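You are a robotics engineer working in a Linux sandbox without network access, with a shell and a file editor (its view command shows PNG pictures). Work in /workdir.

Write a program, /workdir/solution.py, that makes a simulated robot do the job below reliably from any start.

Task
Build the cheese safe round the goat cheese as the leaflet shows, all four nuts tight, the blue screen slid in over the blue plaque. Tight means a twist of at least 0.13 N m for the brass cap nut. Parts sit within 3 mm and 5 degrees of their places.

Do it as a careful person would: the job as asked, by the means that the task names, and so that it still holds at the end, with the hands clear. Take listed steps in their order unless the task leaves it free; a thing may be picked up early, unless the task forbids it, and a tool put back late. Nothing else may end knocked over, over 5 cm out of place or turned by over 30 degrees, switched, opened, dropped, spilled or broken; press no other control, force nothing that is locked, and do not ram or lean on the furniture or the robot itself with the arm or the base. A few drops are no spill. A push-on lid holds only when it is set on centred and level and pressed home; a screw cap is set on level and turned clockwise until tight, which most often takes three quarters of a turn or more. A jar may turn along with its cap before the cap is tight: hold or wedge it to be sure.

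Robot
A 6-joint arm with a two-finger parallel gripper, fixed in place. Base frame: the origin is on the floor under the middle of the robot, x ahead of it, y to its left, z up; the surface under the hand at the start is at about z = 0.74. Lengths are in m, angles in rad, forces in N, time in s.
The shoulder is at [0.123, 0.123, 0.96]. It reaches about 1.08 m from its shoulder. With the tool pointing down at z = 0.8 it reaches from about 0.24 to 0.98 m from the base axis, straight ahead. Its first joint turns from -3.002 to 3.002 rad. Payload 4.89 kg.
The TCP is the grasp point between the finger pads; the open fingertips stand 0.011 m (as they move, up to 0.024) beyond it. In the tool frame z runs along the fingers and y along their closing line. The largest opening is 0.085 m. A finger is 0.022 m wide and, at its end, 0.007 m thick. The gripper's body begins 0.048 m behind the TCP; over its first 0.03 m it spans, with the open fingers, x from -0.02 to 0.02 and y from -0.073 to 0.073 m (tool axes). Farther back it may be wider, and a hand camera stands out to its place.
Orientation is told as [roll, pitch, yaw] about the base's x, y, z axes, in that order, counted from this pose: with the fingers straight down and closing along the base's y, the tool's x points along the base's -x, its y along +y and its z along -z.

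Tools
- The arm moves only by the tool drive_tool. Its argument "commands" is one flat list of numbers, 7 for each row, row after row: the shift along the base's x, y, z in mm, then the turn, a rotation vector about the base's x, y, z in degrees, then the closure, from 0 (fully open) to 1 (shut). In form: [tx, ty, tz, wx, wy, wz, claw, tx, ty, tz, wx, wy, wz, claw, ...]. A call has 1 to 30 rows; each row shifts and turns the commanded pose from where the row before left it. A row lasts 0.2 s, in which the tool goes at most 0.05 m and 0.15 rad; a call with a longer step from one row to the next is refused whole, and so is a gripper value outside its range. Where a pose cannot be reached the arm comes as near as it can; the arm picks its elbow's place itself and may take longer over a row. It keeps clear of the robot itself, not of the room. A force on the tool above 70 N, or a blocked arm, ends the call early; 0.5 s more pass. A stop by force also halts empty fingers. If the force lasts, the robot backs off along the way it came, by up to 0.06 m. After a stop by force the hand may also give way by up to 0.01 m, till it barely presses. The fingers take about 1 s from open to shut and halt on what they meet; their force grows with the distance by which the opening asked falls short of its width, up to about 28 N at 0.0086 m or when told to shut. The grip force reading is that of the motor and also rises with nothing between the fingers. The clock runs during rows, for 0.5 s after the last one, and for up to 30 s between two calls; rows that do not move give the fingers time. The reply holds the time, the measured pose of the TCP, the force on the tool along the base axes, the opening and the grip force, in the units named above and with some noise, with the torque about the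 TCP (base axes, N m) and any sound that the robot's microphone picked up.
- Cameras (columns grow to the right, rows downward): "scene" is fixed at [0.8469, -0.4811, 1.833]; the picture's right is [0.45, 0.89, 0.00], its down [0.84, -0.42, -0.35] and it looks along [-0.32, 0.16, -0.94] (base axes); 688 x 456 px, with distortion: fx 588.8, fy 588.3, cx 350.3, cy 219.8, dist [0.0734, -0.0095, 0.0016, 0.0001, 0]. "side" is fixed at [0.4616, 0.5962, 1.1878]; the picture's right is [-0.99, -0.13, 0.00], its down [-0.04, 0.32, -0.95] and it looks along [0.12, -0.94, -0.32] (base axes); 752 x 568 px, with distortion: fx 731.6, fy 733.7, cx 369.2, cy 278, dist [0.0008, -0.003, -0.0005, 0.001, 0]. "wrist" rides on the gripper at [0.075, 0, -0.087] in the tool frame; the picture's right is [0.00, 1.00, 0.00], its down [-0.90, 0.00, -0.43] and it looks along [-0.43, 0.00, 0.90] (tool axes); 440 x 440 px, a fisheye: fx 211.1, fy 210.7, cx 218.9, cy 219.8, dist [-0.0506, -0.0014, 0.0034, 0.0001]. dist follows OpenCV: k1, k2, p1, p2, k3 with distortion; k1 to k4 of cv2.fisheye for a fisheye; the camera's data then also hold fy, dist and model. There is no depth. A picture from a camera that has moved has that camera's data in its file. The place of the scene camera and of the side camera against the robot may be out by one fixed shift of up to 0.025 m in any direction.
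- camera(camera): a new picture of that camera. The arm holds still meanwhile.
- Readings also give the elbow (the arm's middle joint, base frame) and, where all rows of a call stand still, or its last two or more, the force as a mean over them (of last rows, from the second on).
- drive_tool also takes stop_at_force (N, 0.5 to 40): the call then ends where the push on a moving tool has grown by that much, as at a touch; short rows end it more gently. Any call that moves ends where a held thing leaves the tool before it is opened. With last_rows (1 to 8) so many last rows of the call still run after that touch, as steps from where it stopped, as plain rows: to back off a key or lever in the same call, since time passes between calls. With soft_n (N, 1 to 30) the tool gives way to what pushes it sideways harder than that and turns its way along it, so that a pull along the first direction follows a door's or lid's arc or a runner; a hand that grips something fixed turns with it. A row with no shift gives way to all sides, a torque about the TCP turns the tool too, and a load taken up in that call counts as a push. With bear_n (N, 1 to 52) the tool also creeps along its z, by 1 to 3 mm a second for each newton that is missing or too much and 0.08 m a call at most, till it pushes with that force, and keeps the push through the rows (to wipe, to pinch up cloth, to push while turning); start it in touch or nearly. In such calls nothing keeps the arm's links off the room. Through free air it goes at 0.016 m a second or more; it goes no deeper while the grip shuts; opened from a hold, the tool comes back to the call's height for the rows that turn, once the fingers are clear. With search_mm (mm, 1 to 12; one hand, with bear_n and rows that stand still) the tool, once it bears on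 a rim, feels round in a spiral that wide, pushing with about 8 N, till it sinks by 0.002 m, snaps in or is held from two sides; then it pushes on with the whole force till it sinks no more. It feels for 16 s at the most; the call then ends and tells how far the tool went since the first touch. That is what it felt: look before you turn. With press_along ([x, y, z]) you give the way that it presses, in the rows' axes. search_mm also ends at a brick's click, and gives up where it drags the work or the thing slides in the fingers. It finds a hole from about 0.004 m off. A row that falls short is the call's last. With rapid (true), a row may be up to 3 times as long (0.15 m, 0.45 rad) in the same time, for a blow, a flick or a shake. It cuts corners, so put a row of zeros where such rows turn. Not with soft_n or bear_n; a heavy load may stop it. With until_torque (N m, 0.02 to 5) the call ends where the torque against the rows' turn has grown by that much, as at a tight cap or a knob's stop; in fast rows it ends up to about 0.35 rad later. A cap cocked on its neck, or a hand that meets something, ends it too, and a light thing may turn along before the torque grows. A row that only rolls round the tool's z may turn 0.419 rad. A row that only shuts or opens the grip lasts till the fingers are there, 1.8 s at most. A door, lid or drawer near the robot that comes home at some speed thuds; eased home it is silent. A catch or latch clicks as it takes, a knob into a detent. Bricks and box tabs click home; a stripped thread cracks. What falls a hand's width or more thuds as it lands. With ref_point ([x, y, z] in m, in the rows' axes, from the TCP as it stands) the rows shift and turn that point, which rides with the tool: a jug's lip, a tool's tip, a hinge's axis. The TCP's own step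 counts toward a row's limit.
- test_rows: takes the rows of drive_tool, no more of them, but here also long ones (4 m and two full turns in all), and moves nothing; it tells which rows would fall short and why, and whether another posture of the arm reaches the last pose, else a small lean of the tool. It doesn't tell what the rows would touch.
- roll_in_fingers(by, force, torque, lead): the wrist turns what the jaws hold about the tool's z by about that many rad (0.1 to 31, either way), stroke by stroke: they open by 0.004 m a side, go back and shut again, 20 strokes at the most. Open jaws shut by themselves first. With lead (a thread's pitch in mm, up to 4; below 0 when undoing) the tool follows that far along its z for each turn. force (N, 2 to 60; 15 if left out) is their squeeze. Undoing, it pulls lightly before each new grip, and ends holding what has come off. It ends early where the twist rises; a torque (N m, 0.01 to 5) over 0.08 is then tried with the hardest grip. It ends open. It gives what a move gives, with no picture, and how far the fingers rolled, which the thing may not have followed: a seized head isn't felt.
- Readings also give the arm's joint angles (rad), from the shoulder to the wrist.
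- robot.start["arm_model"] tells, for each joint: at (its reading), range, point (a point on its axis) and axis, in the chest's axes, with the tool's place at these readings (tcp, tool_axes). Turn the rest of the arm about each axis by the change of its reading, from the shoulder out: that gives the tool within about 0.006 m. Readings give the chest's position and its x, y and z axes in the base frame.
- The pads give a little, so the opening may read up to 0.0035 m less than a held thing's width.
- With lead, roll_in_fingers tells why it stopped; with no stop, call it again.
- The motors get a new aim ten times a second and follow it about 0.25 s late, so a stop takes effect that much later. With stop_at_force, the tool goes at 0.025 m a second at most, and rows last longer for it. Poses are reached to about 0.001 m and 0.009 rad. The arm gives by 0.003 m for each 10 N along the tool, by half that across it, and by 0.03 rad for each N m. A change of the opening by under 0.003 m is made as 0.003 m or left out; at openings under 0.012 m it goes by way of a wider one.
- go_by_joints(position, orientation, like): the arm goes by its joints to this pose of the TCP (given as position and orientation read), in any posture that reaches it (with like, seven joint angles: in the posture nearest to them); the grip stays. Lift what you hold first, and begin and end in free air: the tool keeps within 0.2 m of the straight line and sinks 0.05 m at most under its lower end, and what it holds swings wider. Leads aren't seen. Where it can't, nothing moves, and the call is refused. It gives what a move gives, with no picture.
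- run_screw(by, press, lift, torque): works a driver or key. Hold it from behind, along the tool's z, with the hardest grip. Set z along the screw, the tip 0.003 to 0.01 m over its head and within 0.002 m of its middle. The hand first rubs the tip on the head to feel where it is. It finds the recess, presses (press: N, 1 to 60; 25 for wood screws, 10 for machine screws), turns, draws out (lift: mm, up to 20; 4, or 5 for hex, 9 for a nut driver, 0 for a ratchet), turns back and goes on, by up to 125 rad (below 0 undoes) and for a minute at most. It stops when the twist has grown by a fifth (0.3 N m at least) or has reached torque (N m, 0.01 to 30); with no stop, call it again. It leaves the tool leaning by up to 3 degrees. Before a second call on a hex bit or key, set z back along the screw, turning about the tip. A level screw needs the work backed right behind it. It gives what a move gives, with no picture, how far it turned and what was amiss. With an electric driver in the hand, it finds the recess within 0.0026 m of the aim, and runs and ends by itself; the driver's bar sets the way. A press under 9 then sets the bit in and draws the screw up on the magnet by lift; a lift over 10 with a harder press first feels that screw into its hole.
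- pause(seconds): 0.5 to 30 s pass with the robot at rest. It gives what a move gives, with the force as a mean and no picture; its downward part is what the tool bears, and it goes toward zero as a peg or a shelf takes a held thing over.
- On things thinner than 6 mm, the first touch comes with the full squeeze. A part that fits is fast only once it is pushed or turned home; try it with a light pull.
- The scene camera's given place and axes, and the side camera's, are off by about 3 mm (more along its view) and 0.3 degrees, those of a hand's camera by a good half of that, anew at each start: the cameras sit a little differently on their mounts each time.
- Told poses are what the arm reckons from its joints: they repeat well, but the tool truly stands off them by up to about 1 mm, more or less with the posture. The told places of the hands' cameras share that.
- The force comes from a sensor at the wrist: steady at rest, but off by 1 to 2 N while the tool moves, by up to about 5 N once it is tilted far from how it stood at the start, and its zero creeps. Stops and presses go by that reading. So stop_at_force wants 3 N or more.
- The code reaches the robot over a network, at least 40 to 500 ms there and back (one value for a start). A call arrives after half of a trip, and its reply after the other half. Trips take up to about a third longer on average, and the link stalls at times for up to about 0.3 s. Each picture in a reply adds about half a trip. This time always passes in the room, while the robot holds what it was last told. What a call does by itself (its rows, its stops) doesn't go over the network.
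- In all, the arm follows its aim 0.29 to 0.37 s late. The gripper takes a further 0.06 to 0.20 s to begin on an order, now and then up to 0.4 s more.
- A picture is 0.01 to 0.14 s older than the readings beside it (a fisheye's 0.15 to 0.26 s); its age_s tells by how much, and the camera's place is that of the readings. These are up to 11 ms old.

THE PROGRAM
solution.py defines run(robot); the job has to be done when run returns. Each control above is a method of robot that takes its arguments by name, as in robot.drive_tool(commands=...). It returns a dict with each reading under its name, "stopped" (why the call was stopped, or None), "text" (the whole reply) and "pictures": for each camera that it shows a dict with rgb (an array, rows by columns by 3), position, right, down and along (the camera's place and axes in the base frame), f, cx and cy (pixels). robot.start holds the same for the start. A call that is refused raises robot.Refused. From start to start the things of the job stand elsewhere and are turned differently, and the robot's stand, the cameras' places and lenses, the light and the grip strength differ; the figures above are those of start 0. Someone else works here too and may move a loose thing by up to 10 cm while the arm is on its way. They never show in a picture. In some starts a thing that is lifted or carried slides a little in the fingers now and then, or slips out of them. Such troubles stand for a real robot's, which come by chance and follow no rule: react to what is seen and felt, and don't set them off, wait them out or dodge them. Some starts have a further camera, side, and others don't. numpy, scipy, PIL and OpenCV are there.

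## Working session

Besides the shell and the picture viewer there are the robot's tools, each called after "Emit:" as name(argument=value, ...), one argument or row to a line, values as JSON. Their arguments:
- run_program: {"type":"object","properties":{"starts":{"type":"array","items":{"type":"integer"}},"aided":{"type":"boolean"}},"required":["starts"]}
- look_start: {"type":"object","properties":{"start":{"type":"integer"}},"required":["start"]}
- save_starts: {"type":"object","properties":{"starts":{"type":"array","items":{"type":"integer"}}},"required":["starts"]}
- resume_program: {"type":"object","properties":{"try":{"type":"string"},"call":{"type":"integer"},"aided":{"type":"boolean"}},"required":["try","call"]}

Start 0 reads:
time: 0.0
position: [0.6032, -0.1257, 1.0699]
orientation: [-0.002, -0.002, 0.003]
force: [0.0, 0.0, 0.0]
ft_torque: [0.0, 0.0, 0.0]
gripper_width: 0.0851
gripper_force: 0.0
joint angles: [-0.469, 0.131, 0.0, 1.62, 1.751, 1.571, -0.473]
elbow: [0.112, -0.0191, 1.3809]
chest position: [-0.0001, 0.0001, 0.96]
chest axes: [[1.0, 0.0, 0.0], [0.0, 1.0, 0.0], [0.0, 0.0, 1.0]]
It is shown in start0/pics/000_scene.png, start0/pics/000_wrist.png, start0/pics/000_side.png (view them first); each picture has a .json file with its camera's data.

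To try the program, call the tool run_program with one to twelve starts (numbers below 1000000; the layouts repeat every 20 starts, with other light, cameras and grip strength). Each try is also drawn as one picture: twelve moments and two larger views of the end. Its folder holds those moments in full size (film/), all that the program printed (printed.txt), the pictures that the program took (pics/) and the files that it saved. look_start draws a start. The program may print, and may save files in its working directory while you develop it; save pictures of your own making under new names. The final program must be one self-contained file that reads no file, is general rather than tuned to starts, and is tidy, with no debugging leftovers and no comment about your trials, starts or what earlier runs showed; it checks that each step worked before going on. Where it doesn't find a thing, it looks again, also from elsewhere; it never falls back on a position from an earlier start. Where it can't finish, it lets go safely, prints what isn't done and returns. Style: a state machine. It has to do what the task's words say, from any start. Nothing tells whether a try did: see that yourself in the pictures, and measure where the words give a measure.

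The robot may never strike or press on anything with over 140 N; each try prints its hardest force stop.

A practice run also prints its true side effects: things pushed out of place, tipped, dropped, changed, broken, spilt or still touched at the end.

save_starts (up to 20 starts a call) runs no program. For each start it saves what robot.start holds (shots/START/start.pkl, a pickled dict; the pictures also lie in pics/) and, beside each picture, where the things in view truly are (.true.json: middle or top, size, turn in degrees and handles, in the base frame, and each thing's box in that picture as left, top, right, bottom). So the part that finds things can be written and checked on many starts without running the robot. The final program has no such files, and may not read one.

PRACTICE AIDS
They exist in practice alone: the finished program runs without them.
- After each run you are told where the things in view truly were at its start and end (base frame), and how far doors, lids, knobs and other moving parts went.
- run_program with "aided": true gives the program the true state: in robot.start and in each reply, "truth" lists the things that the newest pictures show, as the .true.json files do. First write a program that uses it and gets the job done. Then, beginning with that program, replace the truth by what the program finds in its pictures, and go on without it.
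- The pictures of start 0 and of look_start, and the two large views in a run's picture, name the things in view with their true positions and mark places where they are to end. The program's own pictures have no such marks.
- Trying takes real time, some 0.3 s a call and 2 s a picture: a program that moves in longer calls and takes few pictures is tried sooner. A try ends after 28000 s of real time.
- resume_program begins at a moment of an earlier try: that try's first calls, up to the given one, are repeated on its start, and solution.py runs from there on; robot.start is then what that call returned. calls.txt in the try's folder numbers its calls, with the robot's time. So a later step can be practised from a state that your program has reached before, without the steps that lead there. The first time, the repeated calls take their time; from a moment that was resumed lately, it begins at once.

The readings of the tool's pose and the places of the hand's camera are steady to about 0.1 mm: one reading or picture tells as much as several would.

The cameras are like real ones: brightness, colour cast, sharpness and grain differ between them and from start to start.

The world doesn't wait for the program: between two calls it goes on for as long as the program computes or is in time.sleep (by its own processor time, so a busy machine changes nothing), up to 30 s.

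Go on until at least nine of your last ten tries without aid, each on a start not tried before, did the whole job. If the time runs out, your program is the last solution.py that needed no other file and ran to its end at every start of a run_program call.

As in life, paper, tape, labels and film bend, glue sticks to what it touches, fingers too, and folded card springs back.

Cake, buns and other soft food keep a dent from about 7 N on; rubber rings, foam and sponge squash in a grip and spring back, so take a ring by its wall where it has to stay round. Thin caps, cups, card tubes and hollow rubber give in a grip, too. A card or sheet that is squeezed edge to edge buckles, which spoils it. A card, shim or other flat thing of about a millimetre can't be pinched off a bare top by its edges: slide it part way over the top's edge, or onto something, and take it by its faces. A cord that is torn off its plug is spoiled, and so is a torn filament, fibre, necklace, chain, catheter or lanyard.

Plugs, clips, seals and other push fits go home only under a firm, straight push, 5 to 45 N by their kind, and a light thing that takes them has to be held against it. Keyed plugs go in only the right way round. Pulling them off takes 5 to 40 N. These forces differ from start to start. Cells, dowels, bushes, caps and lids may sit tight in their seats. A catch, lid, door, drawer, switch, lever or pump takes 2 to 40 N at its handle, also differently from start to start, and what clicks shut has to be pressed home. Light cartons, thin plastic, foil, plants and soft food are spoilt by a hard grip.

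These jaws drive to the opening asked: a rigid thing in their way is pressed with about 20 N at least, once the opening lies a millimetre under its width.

```bash
cd /workdir; ls -laR . | head -50; cat start0/pics/*.json; nproc; python3 -c "import cv2, numpy, scipy; print(cv2.__version__, numpy.__version__, scipy.__version__)"
```

```text
.:
total 16
drwxr-xr-x  4 agent agent 4096 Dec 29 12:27 .
drwxr-xr-x 22 root  root  4096 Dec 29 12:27 ..
drwxr-xr-x  2 agent agent 4096 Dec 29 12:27 pics
drwxr-xr-x  3 agent agent 4096 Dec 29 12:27 start0

./pics:
total 8
drwxr-xr-x 2 agent agent 4096 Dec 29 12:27 .
drwxr-xr-x 4 agent agent 4096 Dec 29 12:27 ..

./start0:
total 12
drwxr-xr-x 3 agent agent 4096 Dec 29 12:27 .
drwxr-xr-x 4 agent agent 4096 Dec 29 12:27 ..
drwxr-xr-x 2 agent agent 4096 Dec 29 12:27 pics

./start0/pics:
total 1428
drwxr-xr-x 2 agent agent   4096 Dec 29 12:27 .
drwxr-xr-x 3 agent agent   4096 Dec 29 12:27 ..
-rw-r--r-- 1 agent agent    273 Jan  1  1970 000_scene.json
-rw-r--r-- 1 agent agent 517647 Jan  1  1970 000_scene.png
-rw-r--r-- 1 agent agent    276 Jan  1  1970 000_side.json
-rw-r--r-- 1 agent agent 629727 Jan  1  1970 000_side.png
-rw-r--r-- 1 agent agent    274 Jan  1  1970 000_wrist.json
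-rw-r--r-- 1 agent agent 286745 Jan  1  1970 000_wrist.png
{"position": [0.8469, -0.4811, 1.833], "right": [0.4483, 0.8939, 0.0], "down": [0.836, -0.4193, -0.3539], "along": [-0.3164, 0.1586, -0.9353], "f": 588.8, "cx": 350.3, "cy": 219.8, "fy": 588.3, "dist": [0.0734, -0.0095, 0.0016, 0.0001, 0], "model": "radial", "age_s": 0.09}{"position": [0.4616, 0.5962, 1.1878], "right": [-0.9916, -0.1295, 0.0], "down": [-0.0419, 0.3208, -0.9462], "along": [0.1226, -0.9382, -0.3235], "f": 731.6, "cx": 369.2, "cy": 278.0, "fy": 733.7, "dist": [0.0008, -0.003, -0.0005, 0.001, 0], "model": "radial", "age_s": 0.096}{"position": [0.5287, -0.1262, 1.1566], "right": [-0.0029, 1.0, -0.0004], "down": [0.9017, 0.0028, 0.4322], "along": [0.4322, 0.0008, -0.9017], "f": 211.1, "cx": 218.9, "cy": 219.8, "fy": 210.7, "dist": [-0.0506, -0.0014, 0.0034, 0.0001], "model": "fisheye", "age_s": 0.212}2
4.12.0 2.3.5 1.16.1
```

View /workdir/start0/pics/000_scene.png

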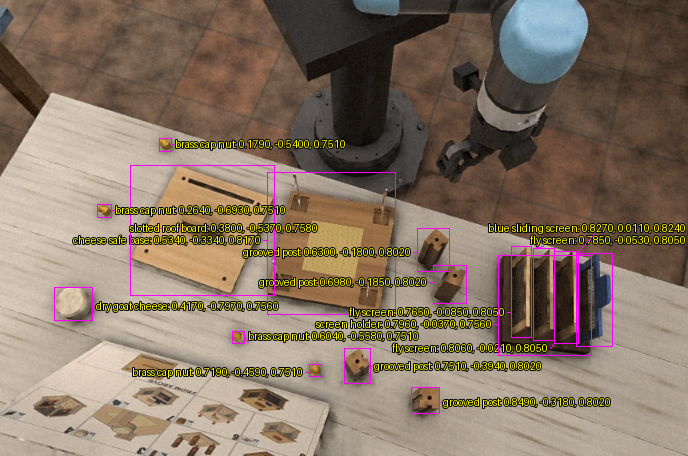

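View /workdir/start0/pics/000_wrist.png

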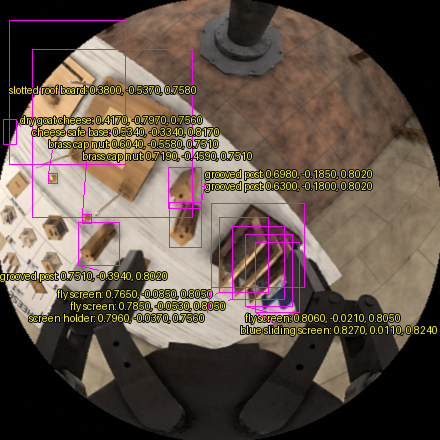

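View /workdir/start0/pics/000_side.png

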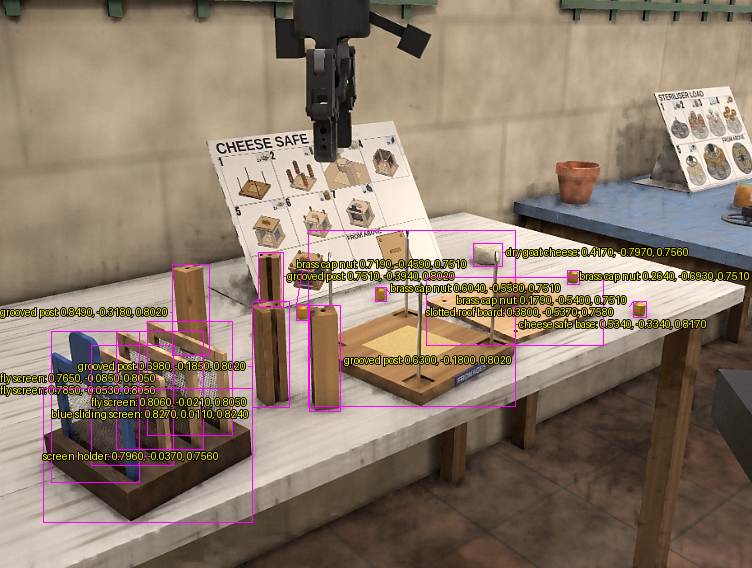

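Emit:
save_starts(
  starts=[0,1,2,3,4,5,6,7,8,9,10,11,12,13,14,15,16,17,18,19],
)

```text
shots/0: start.pkl, pics/000_scene.true.json, pics/000_wrist.true.json, pics/000_side.true.json
shots/1: start.pkl, pics/000_scene.true.json, pics/000_wrist.true.json, pics/000_side.true.json
shots/2: start.pkl, pics/000_scene.true.json, pics/000_wrist.true.json, pics/000_side.true.json
shots/3: start.pkl, pics/000_scene.true.json, pics/000_wrist.true.json, pics/000_side.true.json
shots/4: start.pkl, pics/000_scene.true.json, pics/000_wrist.true.json, pics/000_side.true.json
shots/5: start.pkl, pics/000_scene.true.json, pics/000_wrist.true.json, pics/000_side.true.json
shots/6: start.pkl, pics/000_scene.true.json, pics/000_wrist.true.json, pics/000_side.true.json
shots/7: start.pkl, pics/000_scene.true.json, pics/000_wrist.true.json, pics/000_side.true.json
shots/8: start.pkl, pics/000_scene.true.json, pics/000_wrist.true.json, pics/000_side.true.json
shots/9: start.pkl, pics/000_scene.true.json, pics/000_wrist.true.json, pics/000_side.true.json
shots/10: start.pkl, pics/000_scene.true.json, pics/000_wrist.true.json, pics/000_side.true.json
shots/11: start.pkl, pics/000_scene.true.json, pics/000_wrist.true.json, pics/000_side.true.json
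shots/12: start.pkl, pics/000_scene.true.json, pics/000_wrist.true.json, pics/000_side.true.json
shots/13: start.pkl, pics/000_scene.true.json, pics/000_wrist.true.json, pics/000_side.true.json
shots/14: start.pkl, pics/000_scene.true.json, pics/000_wrist.true.json, pics/000_side.true.json
shots/15: start.pkl, pics/000_scene.true.json, pics/000_wrist.true.json, pics/000_side.true.json
shots/16: start.pkl, pics/000_scene.true.json, pics/000_wrist.true.json, pics/000_side.true.json
shots/17: start.pkl, pics/000_scene.true.json, pics/000_wrist.true.json, pics/000_side.true.json
shots/18: start.pkl, pics/000_scene.true.json, pics/000_wrist.true.json, pics/000_side.true.json
shots/19: start.pkl, pics/000_scene.true.json, pics/000_wrist.true.json, pics/000_side.true.json
```

```bash
cd /workdir; ls -R shots/0 shots/1; cat shots/0/pics/000_scene.true.json; echo; python3 -c "
import pickle
d=pickle.load(open('shots/0/start.pkl','rb'))
for k,v in d.items():
    if k=='pictures':
        for c,p in v.items():
            print(c,{kk:(vv if kk!='rgb' else vv.shape) for kk,vv in p.items()})
    else: print(k,v)
"; for i in $(seq 0 19); do ls shots/$i/pics | grep png | tr '\n' ' '; echo; done
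```

```text
shots/0:
pics
start.pkl

shots/0/pics:
000_scene.json
000_scene.png
000_scene.true.json
000_side.json
000_side.png
000_side.true.json
000_wrist.json
000_wrist.png
000_wrist.true.json

shots/1:
pics
start.pkl

shots/1/pics:
000_scene.json
000_scene.png
000_scene.true.json
000_side.json
000_side.png
000_side.true.json
000_wrist.json
000_wrist.png
000_wrist.true.json
{"time_s": 0.0, "things": [{"name": "cheese safe base", "centre": [0.534, -0.334, 0.817], "size": [0.208, 0.208, 0.154], "yaw": -126.0, "tilt": 0, "foot_top_z": [0.74, 0.894], "box": [267, 172, 395, 314]}, {"name": "grooved post", "centre": [0.751, -0.394, 0.802], "size": [0.03, 0.03, 0.124], "yaw": 8.0, "tilt": 0, "foot_top_z": [0.74, 0.864], "box": [344, 348, 370, 383]}, {"name": "grooved post", "centre": [0.63, -0.18, 0.802], "size": [0.03, 0.03, 0.124], "yaw": -70.0, "tilt": 0, "foot_top_z": [0.74, 0.864], "box": [417, 228, 449, 271]}, {"name": "grooved post", "centre": [0.849, -0.318, 0.802], "size": [0.03, 0.03, 0.124], "yaw": -121.0, "tilt": 0, "foot_top_z": [0.74, 0.864], "box": [411, 387, 439, 413]}, {"name": "grooved post", "centre": [0.698, -0.185, 0.802], "size": [0.03, 0.03, 0.124], "yaw": 131.0, "tilt": 0, "foot_top_z": [0.74, 0.864], "box": [433, 265, 466, 303]}, {"name": "fly screen", "centre": [0.765, -0.085, 0.805], "size": [0.137, 0.006, 0.119], "yaw": -33.0, "tilt": 0, "foot_top_z": [0.745, 0.864], "box": [511, 246, 531, 337]}, {"name": "fly screen", "centre": [0.785, -0.053, 0.805], "size": [0.137, 0.006, 0.119], "yaw": -33.0, "tilt": 0, "foot_top_z": [0.745, 0.864], "box": [533, 248, 554, 340]}, {"name": "fly screen", "centre": [0.806, -0.021, 0.805], "size": [0.137, 0.006, 0.119], "yaw": -33.0, "tilt": 0, "foot_top_z": [0.745, 0.864], "box": [554, 251, 578, 343]}, {"name": "blue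 sliding screen", "centre": [0.827, 0.011, 0.824], "size": [0.137, 0.006, 0.158], "yaw": -33.0, "tilt": 0, "foot_top_z": [0.745, 0.903], "box": [576, 253, 612, 346]}, {"name": "slotted roof board", "centre": [0.38, -0.537, 0.758], "size": [0.204, 0.204, 0.037], "yaw": -136.0, "tilt": 0, "foot_top_z": [0.74, 0.777], "box": [130, 165, 274, 295]}, {"name": "dry goat cheese", "centre": [0.417, -0.797, 0.756], "size": [0.054, 0.054, 0.033], "yaw": 143.0, "tilt": 0, "foot_top_z": [0.74, 0.773], "box": [54, 287, 92, 320]}, {"name": "brass cap nut", "centre": [0.264, -0.693, 0.751], "size": [0.019, 0.018, 0.021], "yaw": -140.0, "tilt": 0, "foot_top_z": [0.74, 0.761], "box": [97, 204, 111, 217]}, {"name": "brass cap nut", "centre": [0.719, -0.459, 0.751], "size": [0.019, 0.018, 0.021], "yaw": 135.0, "tilt": 0, "foot_top_z": [0.74, 0.761], "box": [309, 364, 321, 376]}, {"name": "brass cap nut", "centre": [0.179, -0.54, 0.751], "size": [0.019, 0.018, 0.021], "yaw": 160.0, "tilt": 0, "foot_top_z": [0.74, 0.761], "box": [159, 138, 171, 151]}, {"name": "brass cap nut", "centre": [0.604, -0.558, 0.751], "size": [0.019, 0.018, 0.021], "yaw": -9.0, "tilt": 0, "foot_top_z": [0.74, 0.761], "box": [232, 331, 244, 343]}, {"name": "screen holder", "centre": [0.796, -0.037, 0.756], "size": [0.15, 0.16, 0.032], "yaw": -123.0, "tilt": 0, "foot_top_z": [0.74, 0.772], "box": [498, 255, 591, 355]}]}
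stopped None
text time: 0.0
position: [0.6032, -0.1257, 1.0699]
orientation: [-0.002, -0.002, 0.003]
force: [0.0, 0.0, 0.0]
ft_torque: [0.0, 0.0, 0.0]
gripper_width: 0.0851
gripper_force: 0.0
joint angles: [-0.469, 0.131, 0.0, 1.62, 1.751, 1.571, -0.473]
elbow: [0.112, -0.0191, 1.3809]
chest position: [-0.0001, 0.0001, 0.96]
chest axes: [[1.0, 0.0, 0.0], [0.0, 1.0, 0.0], [0.0, 0.0, 1.0]]
time 0.0
position [0.6032, -0.1257, 1.0699]
orientation [-0.002, -0.002, 0.003]
force [0.0, 0.0, 0.0]
ft_torque [0.0, 0.0, 0.0]
gripper_width 0.0851
gripper_force 0.0
joint angles [-0.469, 0.131, 0.0, 1.62, 1.751, 1.571, -0.473]
elbow [0.112, -0.0191, 1.3809]
chest position [-0.0001, 0.0001, 0.96]
chest axes [[1.0, 0.0, 0.0], [0.0, 1.0, 0.0], [0.0, 0.0, 1.0]]
scene {'position': array([ 0.8469, -0.4811,  1.833 ]), 'right': array([0.4483, 0.8939, 0.    ]), 'down': array([ 0.836 , -0.4193, -0.3539]), 'along': array([-0.3164,  0.1586, -0.9353]), 'f': 588.8, 'cx': 350.3, 'cy': 219.8, 'fy': 588.3, 'dist': array([ 0.0734, -0.0095,  0.0016,  0.0001,  0.    ]), 'model': 'radial', 'age_s': 0.09, 'rgb': (456, 688, 3)}
wrist {'position': array([ 0.5287, -0.1262,  1.1566]), 'right': array([-2.9e-03,  1.0e+00, -4.0e-04]), 'down': array([0.9017, 0.0028, 0.4322]), 'along': array([ 4.322e-01,  8.000e-04, -9.017e-01]), 'f': 211.1, 'cx': 218.9, 'cy': 219.8, 'fy': 210.7, 'dist': array([-0.0506, -0.0014,  0.0034,  0.0001]), 'model': 'fisheye', 'age_s': 0.212, 'rgb': (440, 440, 3)}
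side {'position': array([0.4616, 0.5962, 1.1878]), 'right': array([-0.9916, -0.1295,  0.    ]), 'down': array([-0.0419,  0.3208, -0.9462]), 'along': array([ 0.1226, -0.9382, -0.3235]), 'f': 731.6, 'cx': 369.2, 'cy': 278.0, 'fy': 733.7, 'dist': array([ 0.0008, -0.003 , -0.0005,  0.001 ,  0.    ]), 'model': 'radial', 'age_s': 0.096, 'rgb': (568, 752, 3)}
arm_model {'at': [-0.47002, 0.13038, 0.0, 1.61949, 1.75144, 1.57115, -0.47316], 'range': [[-2.96706, 2.96706], [-1.65806, 1.95477], [0.0, 0.0], [0.03491, 2.86234], [-1.15192, 4.76475], [-2.96706, 2.96706], [-3.05433, 3.05433]], 'point': [[0.06, 0.0, 0.0], [0.1225, 0.123, 0.0], [0.1225, 0.123, 0.0], [0.1124, -0.0188, 0.4214], [0.4563, -0.1935, 0.3516], [0.5139, -0.0803, 0.3516], [0.6031, -0.1257, 0.2518]], 'axis': [[0.0, 0.0, 1.0], [0.453, 0.8915, 0.0], [0.0, 0.0, 0.0], [0.453, 0.8915, 0.0], [-0.453, -0.8915, 0.0], [-0.8915, 0.453, -0.0016], [0.0013, -0.001, -1.0]], 'slides': [False, False, False, False, False, False, False], 'tcp': [0.6033, -0.1258, 0.1097], 'tool_axes': [[-1.0, -0.003, -0.0013], [-0.003, 1.0, -0.001], [0.0013, -0.001, -1.0]]}
000_scene.png 000_side.png 000_wrist.png 
000_scene.png 000_side.png 000_wrist.png 
000_scene.png 000_side.png 000_wrist.png 
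000_scene.png 000_side.png 000_wrist.png 
000_scene.png 000_side.png 000_wrist.png 
000_scene.png 000_side.png 000_wrist.png 
000_scene.png 000_side.png 000_wrist.png 
000_scene.png 000_side.png 000_wrist.png 
000_scene.png 000_side.png 000_wrist.png 
000_scene.png 000_side.png 000_wrist.png 
000_scene.png 000_side.png 000_wrist.png 
000_scene.png 000_side.png 000_wrist.png 
000_scene.png 000_side.png 000_wrist.png 
000_scene.png 000_side.png 000_wrist.png 
000_scene.png 000_side.png 000_wrist.png 
000_scene.png 000_side.png 000_wrist.png 
000_scene.png 000_side.png 000_wrist.png 
000_scene.png 000_side.png 000_wrist.png 
000_scene.png 000_side.png 000_wrist.png 
000_scene.png 000_side.png 000_wrist.png 
```

```bash
cd /workdir; mkdir -p v; python3 -c "
import cv2, numpy as np
im=cv2.imread('shots/0/pics/000_side.png')
c=im[110:320,195:450]
cv2.imwrite('v/a.png',cv2.resize(c,None,fx=5,fy=5,interpolation=cv2.INTER_CUBIC))
c=im[220:530,30:660]
cv2.imwrite('v/b.png',cv2.resize(c,None,fx=2.5,fy=2.5,interpolation=cv2.INTER_CUBIC))
im=cv2.imread('shots/0/pics/000_scene.png')
cv2.imwrite('v/c.png',cv2.resize(im[100:],None,fx=2.5,fy=2.5,interpolation=cv2.INTER_CUBIC))
"
```

```text
(no output)
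```

View /workdir/v/a.png

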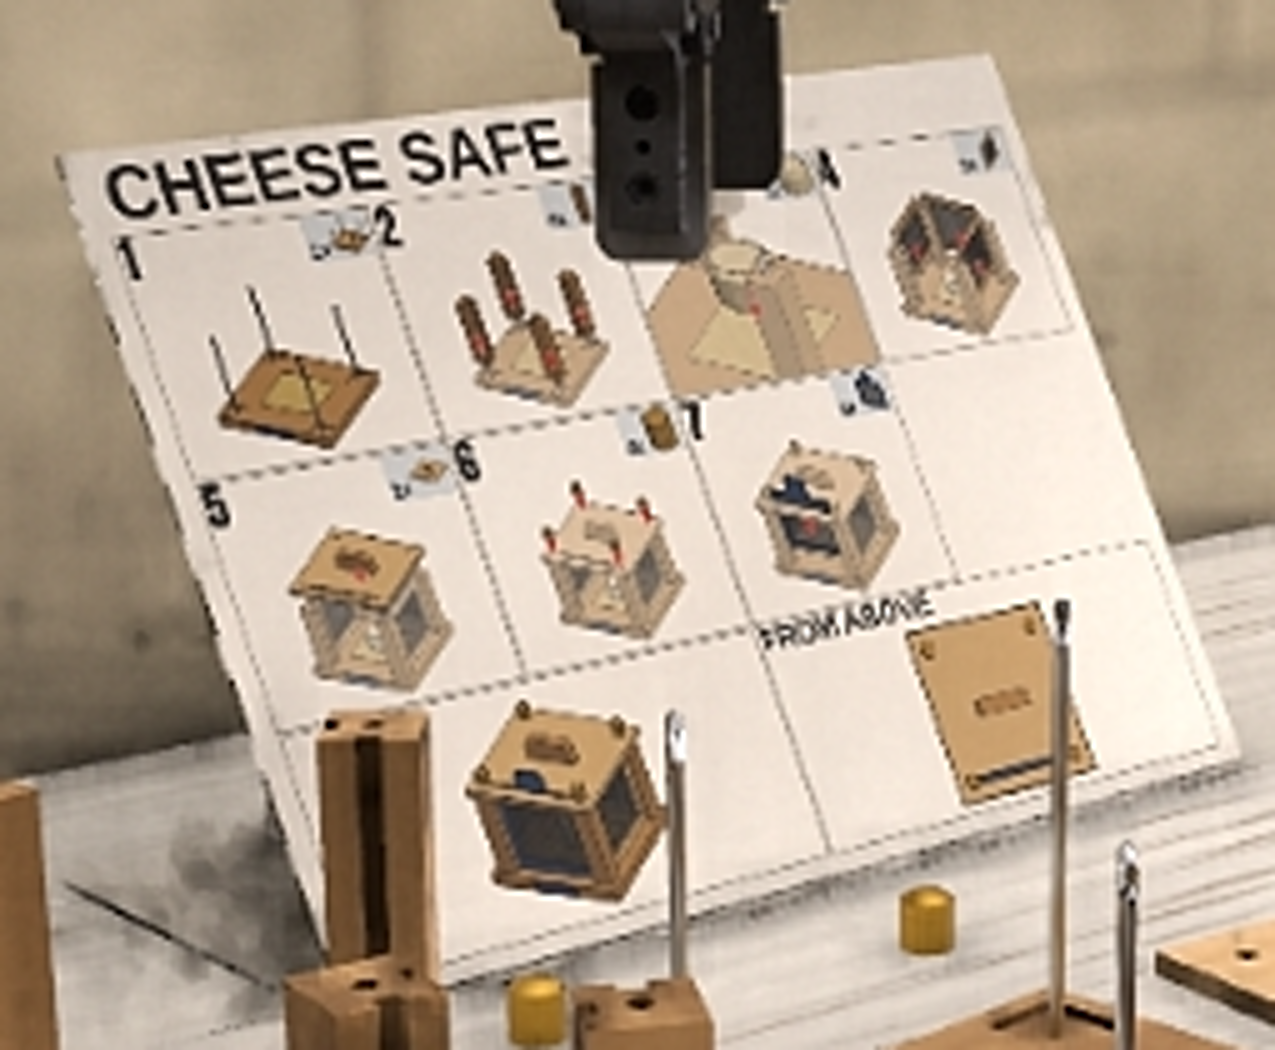

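View /workdir/v/b.png

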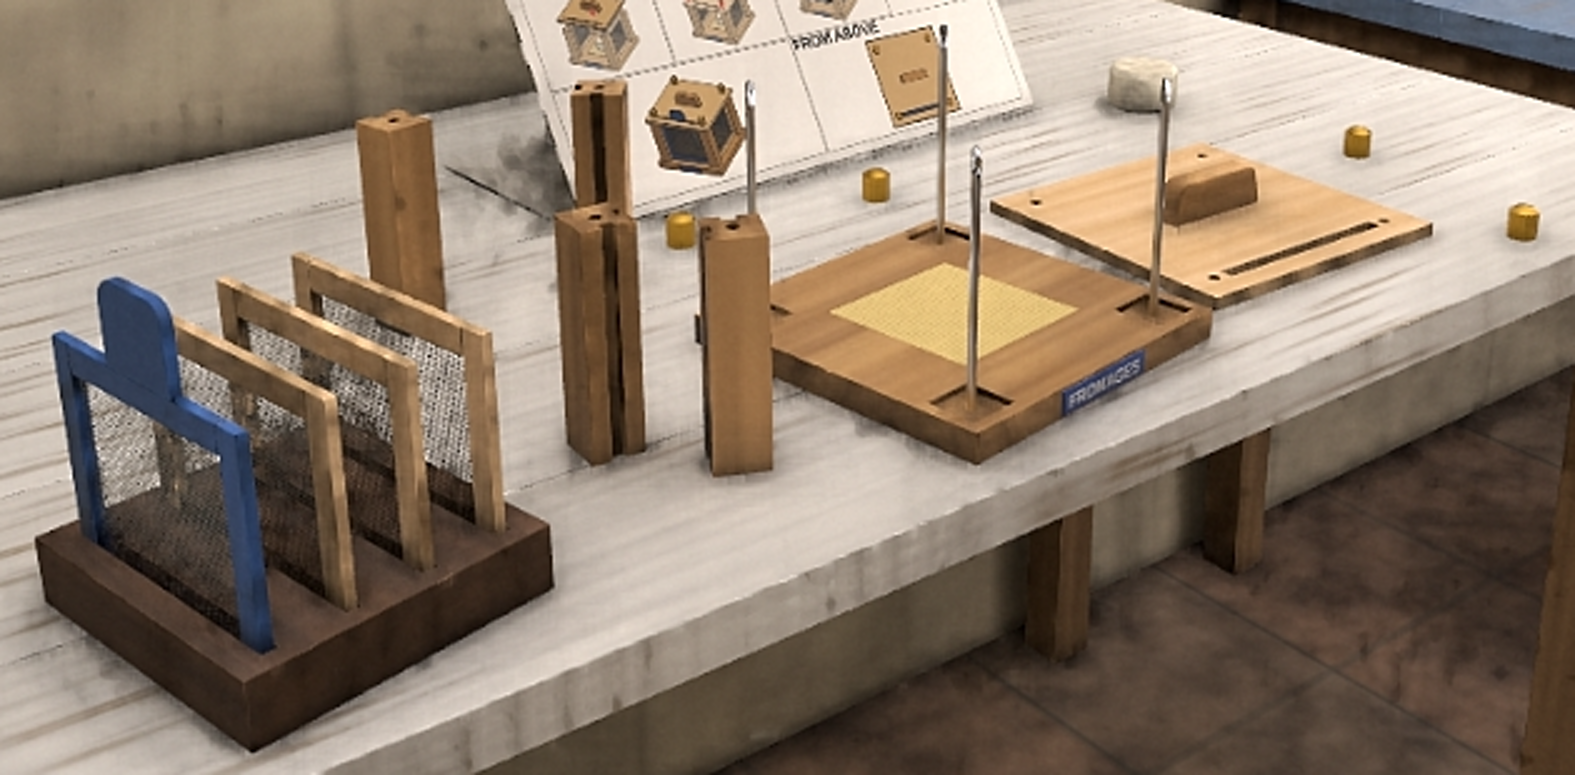

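View /workdir/v/c.png

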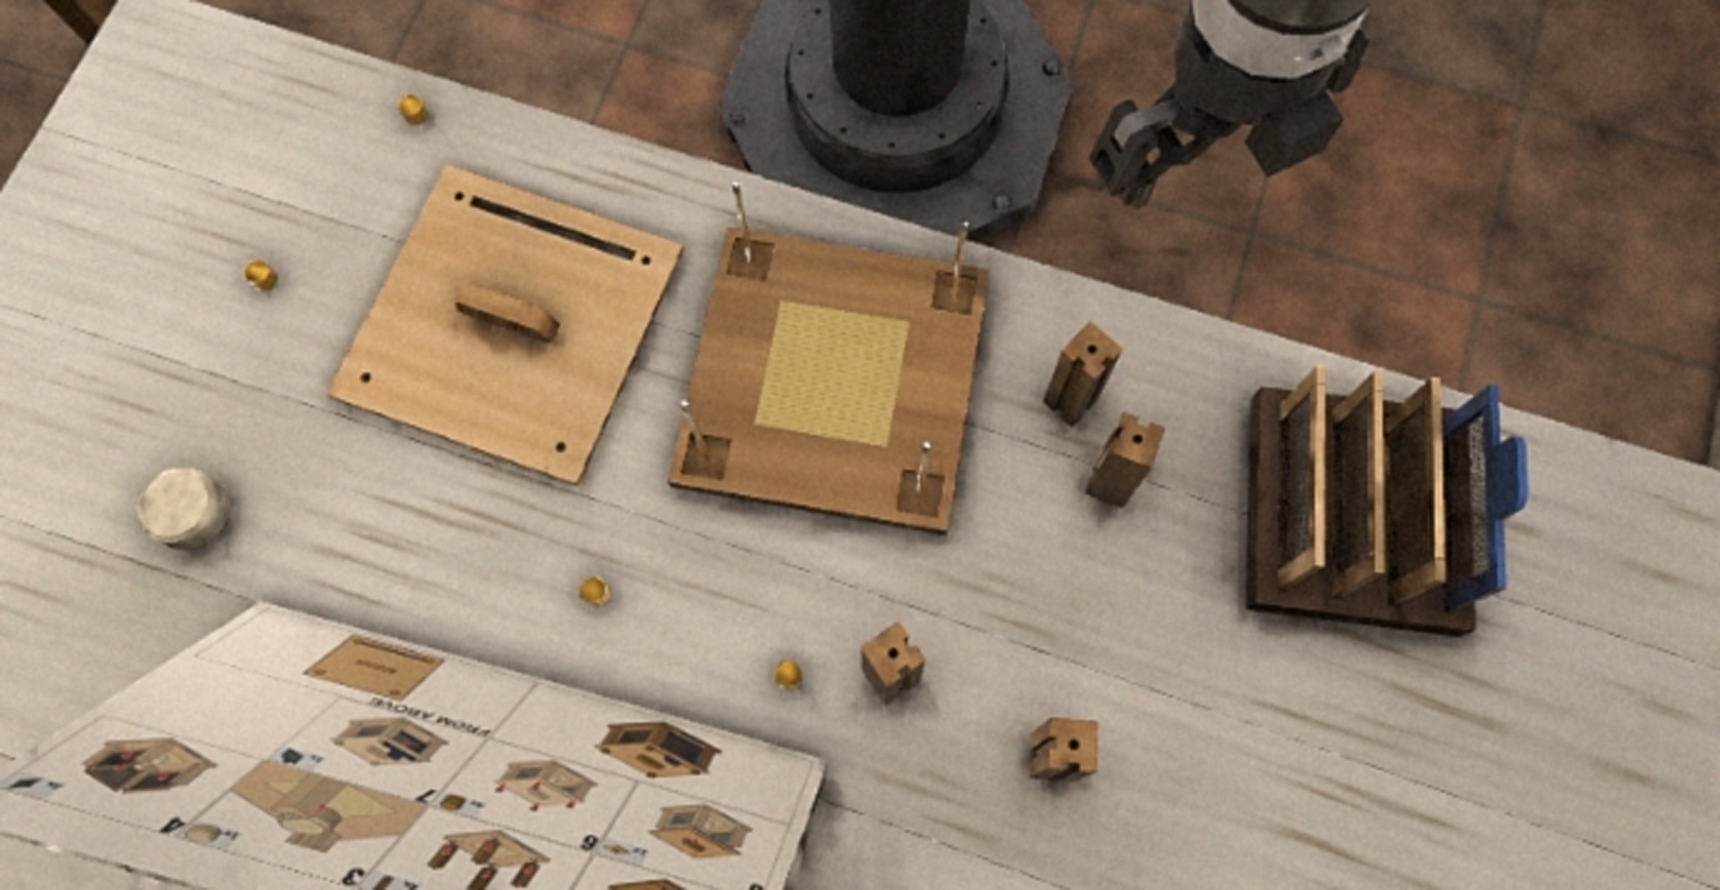

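```bash
cd /workdir; python3 -c "
import cv2, numpy as np
for k in range(0,20,6):
    ims=[cv2.imread(f'shots/{i}/pics/000_scene.png') for i in range(k,min(k+6,20))]
    print([im.shape for im in ims])
    ims=[cv2.resize(im,(860,570),interpolation=cv2.INTER_CUBIC) for im in ims]
    while len(ims)<6: ims.append(np.zeros_like(ims[0]))
    cv2.imwrite(f'v/scene{k}.png',np.vstack([np.hstack(ims[j:j+2]) for j in (0,2,4)]))
"
python3 -c "
import json,pickle,numpy as np
for i in range(20):
    d=pickle.load(open(f'shots/{i}/start.pkl','rb'))
    print('==',i,d['position'],d['orientation'],d['chest position'],d['joint angles'], d['pictures']['scene']['position'],d['pictures']['scene']['f'],d['pictures']['wrist']['f'],d['pictures']['wrist']['rgb'].shape)
    t=json.load(open(f'shots/{i}/pics/000_scene.true.json'))['things']
    print(len(t),[(x['name'][:8],x['size']) for x in t if x['name'] in ('cheese safe base','slotted roof board','dry goat cheese','screen holder','blue sliding screen')], [x['size'] for x in t if 'post' in x['name']][0],[x['size'] for x in t if 'nut' in x['name']][0], t[0]['foot_top_z'])
"
```

```text
[(456, 688, 3), (456, 688, 3), (456, 688, 3), (456, 688, 3), (456, 688, 3), (456, 688, 3)]
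[(456, 688, 3), (456, 688, 3), (456, 688, 3), (456, 688, 3), (456, 688, 3), (456, 688, 3)]
[(456, 688, 3), (456, 688, 3), (456, 688, 3), (456, 688, 3), (456, 688, 3), (456, 688, 3)]
[(456, 688, 3), (456, 688, 3)]
== 0 [0.6032, -0.1257, 1.0699] [-0.002, -0.002, 0.003] [-0.0001, 0.0001, 0.96] [-0.469, 0.131, 0.0, 1.62, 1.751, 1.571, -0.473] [ 0.8469 -0.4811  1.833 ] 588.8 211.1 (440, 440, 3)
16 [('cheese s', [0.208, 0.208, 0.154]), ('blue sli', [0.137, 0.006, 0.158]), ('slotted ', [0.204, 0.204, 0.037]), ('dry goat', [0.054, 0.054, 0.033]), ('screen h', [0.15, 0.16, 0.032])] [0.03, 0.03, 0.124] [0.019, 0.018, 0.021] [0.74, 0.894]
== 1 [0.3663, -0.2413, 1.0527] [0.0, 0.0, 0.0] [0.0001, 0.0001, 0.9601] [-1.018, -0.283, 0.0, 2.042, 1.759, 1.571, -1.019] [ 0.2358 -0.2493  1.8124] 599.4 211.1 (440, 440, 3)
16 [('cheese s', [0.208, 0.208, 0.154]), ('blue sli', [0.137, 0.006, 0.158]), ('slotted ', [0.204, 0.204, 0.037]), ('dry goat', [0.054, 0.054, 0.033]), ('screen h', [0.15, 0.16, 0.032])] [0.03, 0.03, 0.124] [0.019, 0.018, 0.021] [0.74, 0.894]
== 2 [0.1304, -0.5841, 1.0907] [0.0, 0.0, 0.0] [0.0002, 0.0, 0.9601] [-1.681, 0.197, 0.0, 1.487, 1.684, 1.571, -1.682] [ 0.2239 -0.1062  1.7791] 595.1 211.1 (440, 440, 3)
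15 [('cheese s', [0.208, 0.208, 0.154]), ('blue sli', [0.137, 0.006, 0.158]), ('slotted ', [0.204, 0.204, 0.037]), ('dry goat', [0.054, 0.054, 0.033])] [0.03, 0.03, 0.124] [0.019, 0.018, 0.021] [0.74, 0.894]
== 3 [0.4587, 0.4079, 1.0809] [0.002, 0.0, 0.0] [0.0, 0.0001, 0.96] [0.559, 0.157, 0.0, 1.559, 1.716, 1.569, 0.559] [ 0.2244 -0.2024  1.8639] 501.9 211.1 (440, 440, 3)
16 [('cheese s', [0.208, 0.208, 0.154]), ('blue sli', [0.137, 0.006, 0.158]), ('slotted ', [0.204, 0.204, 0.037]), ('dry goat', [0.054, 0.054, 0.033]), ('screen h', [0.15, 0.16, 0.032])] [0.03, 0.03, 0.124] [0.019, 0.018, 0.021] [0.74, 0.894]
== 4 [0.5129, -0.2159, 1.0316] [0.0, 0.0, 0.0] [0.0, -0.0001, 0.9599] [-0.716, 0.017, 0.0, 1.841, 1.859, 1.571, -0.716] [ 0.4949 -0.5082  2.24  ] 622.7 211.1 (440, 440, 3)
16 [('cheese s', [0.208, 0.208, 0.154]), ('blue sli', [0.137, 0.006, 0.158]), ('slotted ', [0.204, 0.204, 0.037]), ('dry goat', [0.054, 0.054, 0.033]), ('screen h', [0.15, 0.16, 0.032])] [0.03, 0.03, 0.124] [0.019, 0.018, 0.021] [0.74, 0.894]
== 5 [0.5356, -0.1144, 0.991] [0.0, 0.0, 0.0] [0.0, -0.0001, 0.9599] [-0.513, 0.021, 0.0, 1.948, 1.969, 1.571, -0.513] [ 0.2893 -0.271   1.8372] 568.2 211.1 (440, 440, 3)
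16 [('cheese s', [0.208, 0.208, 0.154]), ('blue sli', [0.137, 0.006, 0.158]), ('slotted ', [0.204, 0.204, 0.037]), ('dry goat', [0.054, 0.054, 0.033]), ('screen h', [0.15, 0.16, 0.032])] [0.03, 0.03, 0.124] [0.019, 0.018, 0.021] [0.74, 0.894]
== 6 [0.4259, -0.1466, 1.0857] [0.0, 0.0, 0.0] [0.0, 0.0, 0.9599] [-0.728, -0.284, 0.0, 1.958, 1.674, 1.571, -0.728] [ 0.0373 -0.3051  1.7993] 596.5 211.1 (440, 440, 3)
16 [('cheese s', [0.208, 0.208, 0.154]), ('blue sli', [0.137, 0.006, 0.158]), ('slotted ', [0.204, 0.204, 0.037]), ('dry goat', [0.054, 0.054, 0.033]), ('screen h', [0.15, 0.16, 0.032])] [0.03, 0.03, 0.124] [0.019, 0.018, 0.021] [0.74, 0.894]
== 7 [0.5533, -0.1871, 0.9948] [0.0, 0.0, 0.0] [-0.0001, 0.0002, 0.9599] [-0.62, 0.11, 0.0, 1.843, 1.953, 1.571, -0.62] [ 0.2671 -0.3502  1.8364] 590.5 211.1 (440, 440, 3)
16 [('cheese s', [0.208, 0.208, 0.154]), ('blue sli', [0.137, 0.006, 0.158]), ('slotted ', [0.204, 0.204, 0.037]), ('dry goat', [0.054, 0.054, 0.033]), ('screen h', [0.15, 0.16, 0.032])] [0.03, 0.03, 0.124] [0.019, 0.018, 0.021] [0.74, 0.894]
== 8 [0.4617, -0.0687, 1.0248] [-0.003, 0.0, 0.002] [0.0, -0.0001, 0.9601] [-0.503, -0.218, 0.0, 2.07, 1.854, 1.573, -0.504] [0.2622 0.0412 1.8636] 586.1 211.1 (440, 440, 3)
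16 [('cheese s', [0.208, 0.208, 0.154]), ('blue sli', [0.137, 0.006, 0.158]), ('slotted ', [0.204, 0.204, 0.037]), ('dry goat', [0.054, 0.054, 0.033])] [0.03, 0.03, 0.124] [0.019, 0.018, 0.021] [0.74, 0.894]
== 9 [0.2647, -0.4438, 0.9963] [0.0, 0.0, 0.0] [0.0001, 0.0002, 0.9602] [-1.415, 0.014, 0.0, 1.939, 1.955, 1.571, -1.415] [ 0.2155 -0.0023  2.1627] 622.7 211.1 (440, 440, 3)
15 [('cheese s', [0.208, 0.208, 0.154]), ('blue sli', [0.137, 0.006, 0.158]), ('slotted ', [0.204, 0.204, 0.037]), ('dry goat', [0.054, 0.054, 0.033])] [0.03, 0.03, 0.124] [0.019, 0.018, 0.021] [0.74, 0.894]
== 10 [0.5036, -0.2662, 1.0776] [0.0, 0.0, 0.0] [0.0001, 0.0, 0.96] [-0.803, 0.031, 0.0, 1.707, 1.738, 1.571, -0.803] [0.2815 0.1465 1.8415] 574.2 211.1 (440, 440, 3)
15 [('cheese s', [0.208, 0.208, 0.154]), ('blue sli', [0.137, 0.006, 0.158]), ('slotted ', [0.204, 0.204, 0.037]), ('dry goat', [0.054, 0.054, 0.033])] [0.03, 0.03, 0.124] [0.019, 0.018, 0.021] [0.74, 0.894]
== 11 [0.5, -0.1, 0.9972] [0.002, 0.002, -0.002] [0.0001, -0.0, 0.96] [-0.525, -0.079, 0.0, 2.026, 1.946, 1.569, -0.524] [ 0.2785 -0.2952  1.8721] 530.4 211.1 (440, 440, 3)
16 [('cheese s', [0.208, 0.208, 0.154]), ('blue sli', [0.137, 0.006, 0.158]), ('slotted ', [0.204, 0.204, 0.037]), ('dry goat', [0.054, 0.054, 0.033]), ('screen h', [0.15, 0.16, 0.032])] [0.03, 0.03, 0.124] [0.019, 0.018, 0.021] [0.74, 0.894]
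== 12 [-0.1404, -0.7631, 1.0399] [0.0, 0.0, 0.0] [0.0, 0.0001, 0.9598] [-1.998, 0.737, 0.0, 0.817, 1.555, 1.571, -1.998] [ 0.1247 -0.2576  1.8536] 622.7 211.1 (440, 440, 3)
15 [('cheese s', [0.208, 0.208, 0.154]), ('blue sli', [0.137, 0.006, 0.158]), ('slotted ', [0.204, 0.204, 0.037]), ('dry goat', [0.054, 0.054, 0.033])] [0.03, 0.03, 0.124] [0.019, 0.018, 0.021] [0.74, 0.894]
== 13 [0.1838, -0.5876, 1.0775] [-0.002, 0.0, -0.002] [0.0, 0.0001, 0.96] [-1.588, 0.23, 0.0, 1.48, 1.712, 1.571, -1.587] [ 0.2159 -0.1153  1.8217] 598.9 211.1 (440, 440, 3)
15 [('cheese s', [0.208, 0.208, 0.154]), ('blue sli', [0.137, 0.006, 0.158]), ('slotted ', [0.204, 0.204, 0.037]), ('dry goat', [0.054, 0.054, 0.033])] [0.03, 0.03, 0.124] [0.019, 0.018, 0.021] [0.74, 0.894]
== 14 [0.4653, -0.4422, 1.049] [0.002, -0.002, -0.002] [0.0, -0.0001, 0.9601] [-1.054, 0.241, 0.0, 1.539, 1.78, 1.569, -1.052] [ 0.6275 -0.7299  2.1773] 622.7 211.1 (440, 440, 3)
16 [('cheese s', [0.208, 0.208, 0.154]), ('blue sli', [0.137, 0.006, 0.158]), ('slotted ', [0.204, 0.204, 0.037]), ('dry goat', [0.054, 0.054, 0.033])] [0.03, 0.03, 0.124] [0.019, 0.018, 0.021] [0.74, 0.894]
== 15 [0.5194, -0.3358, 1.0064] [0.0, 0.0, 0.0] [-0.0001, 0.0001, 0.96] [-0.869, 0.195, 0.0, 1.709, 1.904, 1.571, -0.869] [-0.3712 -0.6437  1.5647] 463.8 211.1 (440, 440, 3)
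16 [('cheese s', [0.208, 0.208, 0.154]), ('blue sli', [0.137, 0.006, 0.158]), ('slotted ', [0.204, 0.204, 0.037]), ('dry goat', [0.054, 0.054, 0.033]), ('screen h', [0.15, 0.16, 0.032])] [0.03, 0.03, 0.124] [0.019, 0.018, 0.021] [0.74, 0.894]
== 16 [0.3786, -0.5021, 1.0725] [0.0, 0.0, -0.002] [-0.0001, -0.0002, 0.9599] [-1.232, 0.218, 0.0, 1.508, 1.726, 1.571, -1.232] [ 0.3805 -0.0473  1.8256] 517.1 211.1 (440, 440, 3)
16 [('cheese s', [0.208, 0.208, 0.154]), ('blue sli', [0.137, 0.006, 0.158]), ('slotted ', [0.204, 0.204, 0.037]), ('dry goat', [0.054, 0.054, 0.033])] [0.03, 0.03, 0.124] [0.019, 0.018, 0.021] [0.74, 0.894]
== 17 [0.4828, -0.1241, 1.0761] [0.002, 0.002, -0.001] [0.0001, -0.0001, 0.9599] [-0.593, -0.157, 0.0, 1.887, 1.726, 1.571, -0.593] [-0.3946 -0.3999  1.4297] 514.3 211.1 (440, 440, 3)
16 [('cheese s', [0.208, 0.208, 0.154]), ('blue sli', [0.137, 0.006, 0.158]), ('slotted ', [0.204, 0.204, 0.037]), ('dry goat', [0.054, 0.054, 0.033]), ('screen h', [0.15, 0.16, 0.032])] [0.03, 0.03, 0.124] [0.019, 0.018, 0.021] [0.74, 0.894]
== 18 [0.0497, -0.5586, 1.0345] [0.0, 0.0, 0.0] [0.0, 0.0, 0.9599] [-1.831, 0.152, 0.0, 1.688, 1.84, 1.571, -1.831] [ 0.2826 -0.0484  1.7663] 620.2 211.1 (440, 440, 3)
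15 [('cheese s', [0.208, 0.208, 0.154]), ('blue sli', [0.137, 0.006, 0.158]), ('slotted ', [0.204, 0.204, 0.037]), ('dry goat', [0.054, 0.054, 0.033])] [0.03, 0.03, 0.124] [0.019, 0.018, 0.021] [0.74, 0.894]
== 19 [0.634, 0.0977, 1.027] [0.0, 0.0, -0.002] [-0.0001, 0.0, 0.9599] [-0.063, 0.213, 0.0, 1.634, 1.845, 1.571, -0.063] [ 0.2839 -0.0953  1.8424] 622.7 211.1 (440, 440, 3)
16 [('cheese s', [0.208, 0.208, 0.154]), ('blue sli', [0.137, 0.006, 0.158]), ('slotted ', [0.204, 0.204, 0.037]), ('dry goat', [0.054, 0.054, 0.033]), ('screen h', [0.15, 0.16, 0.032])] [0.03, 0.03, 0.124] [0.019, 0.018, 0.021] [0.74, 0.894]
```

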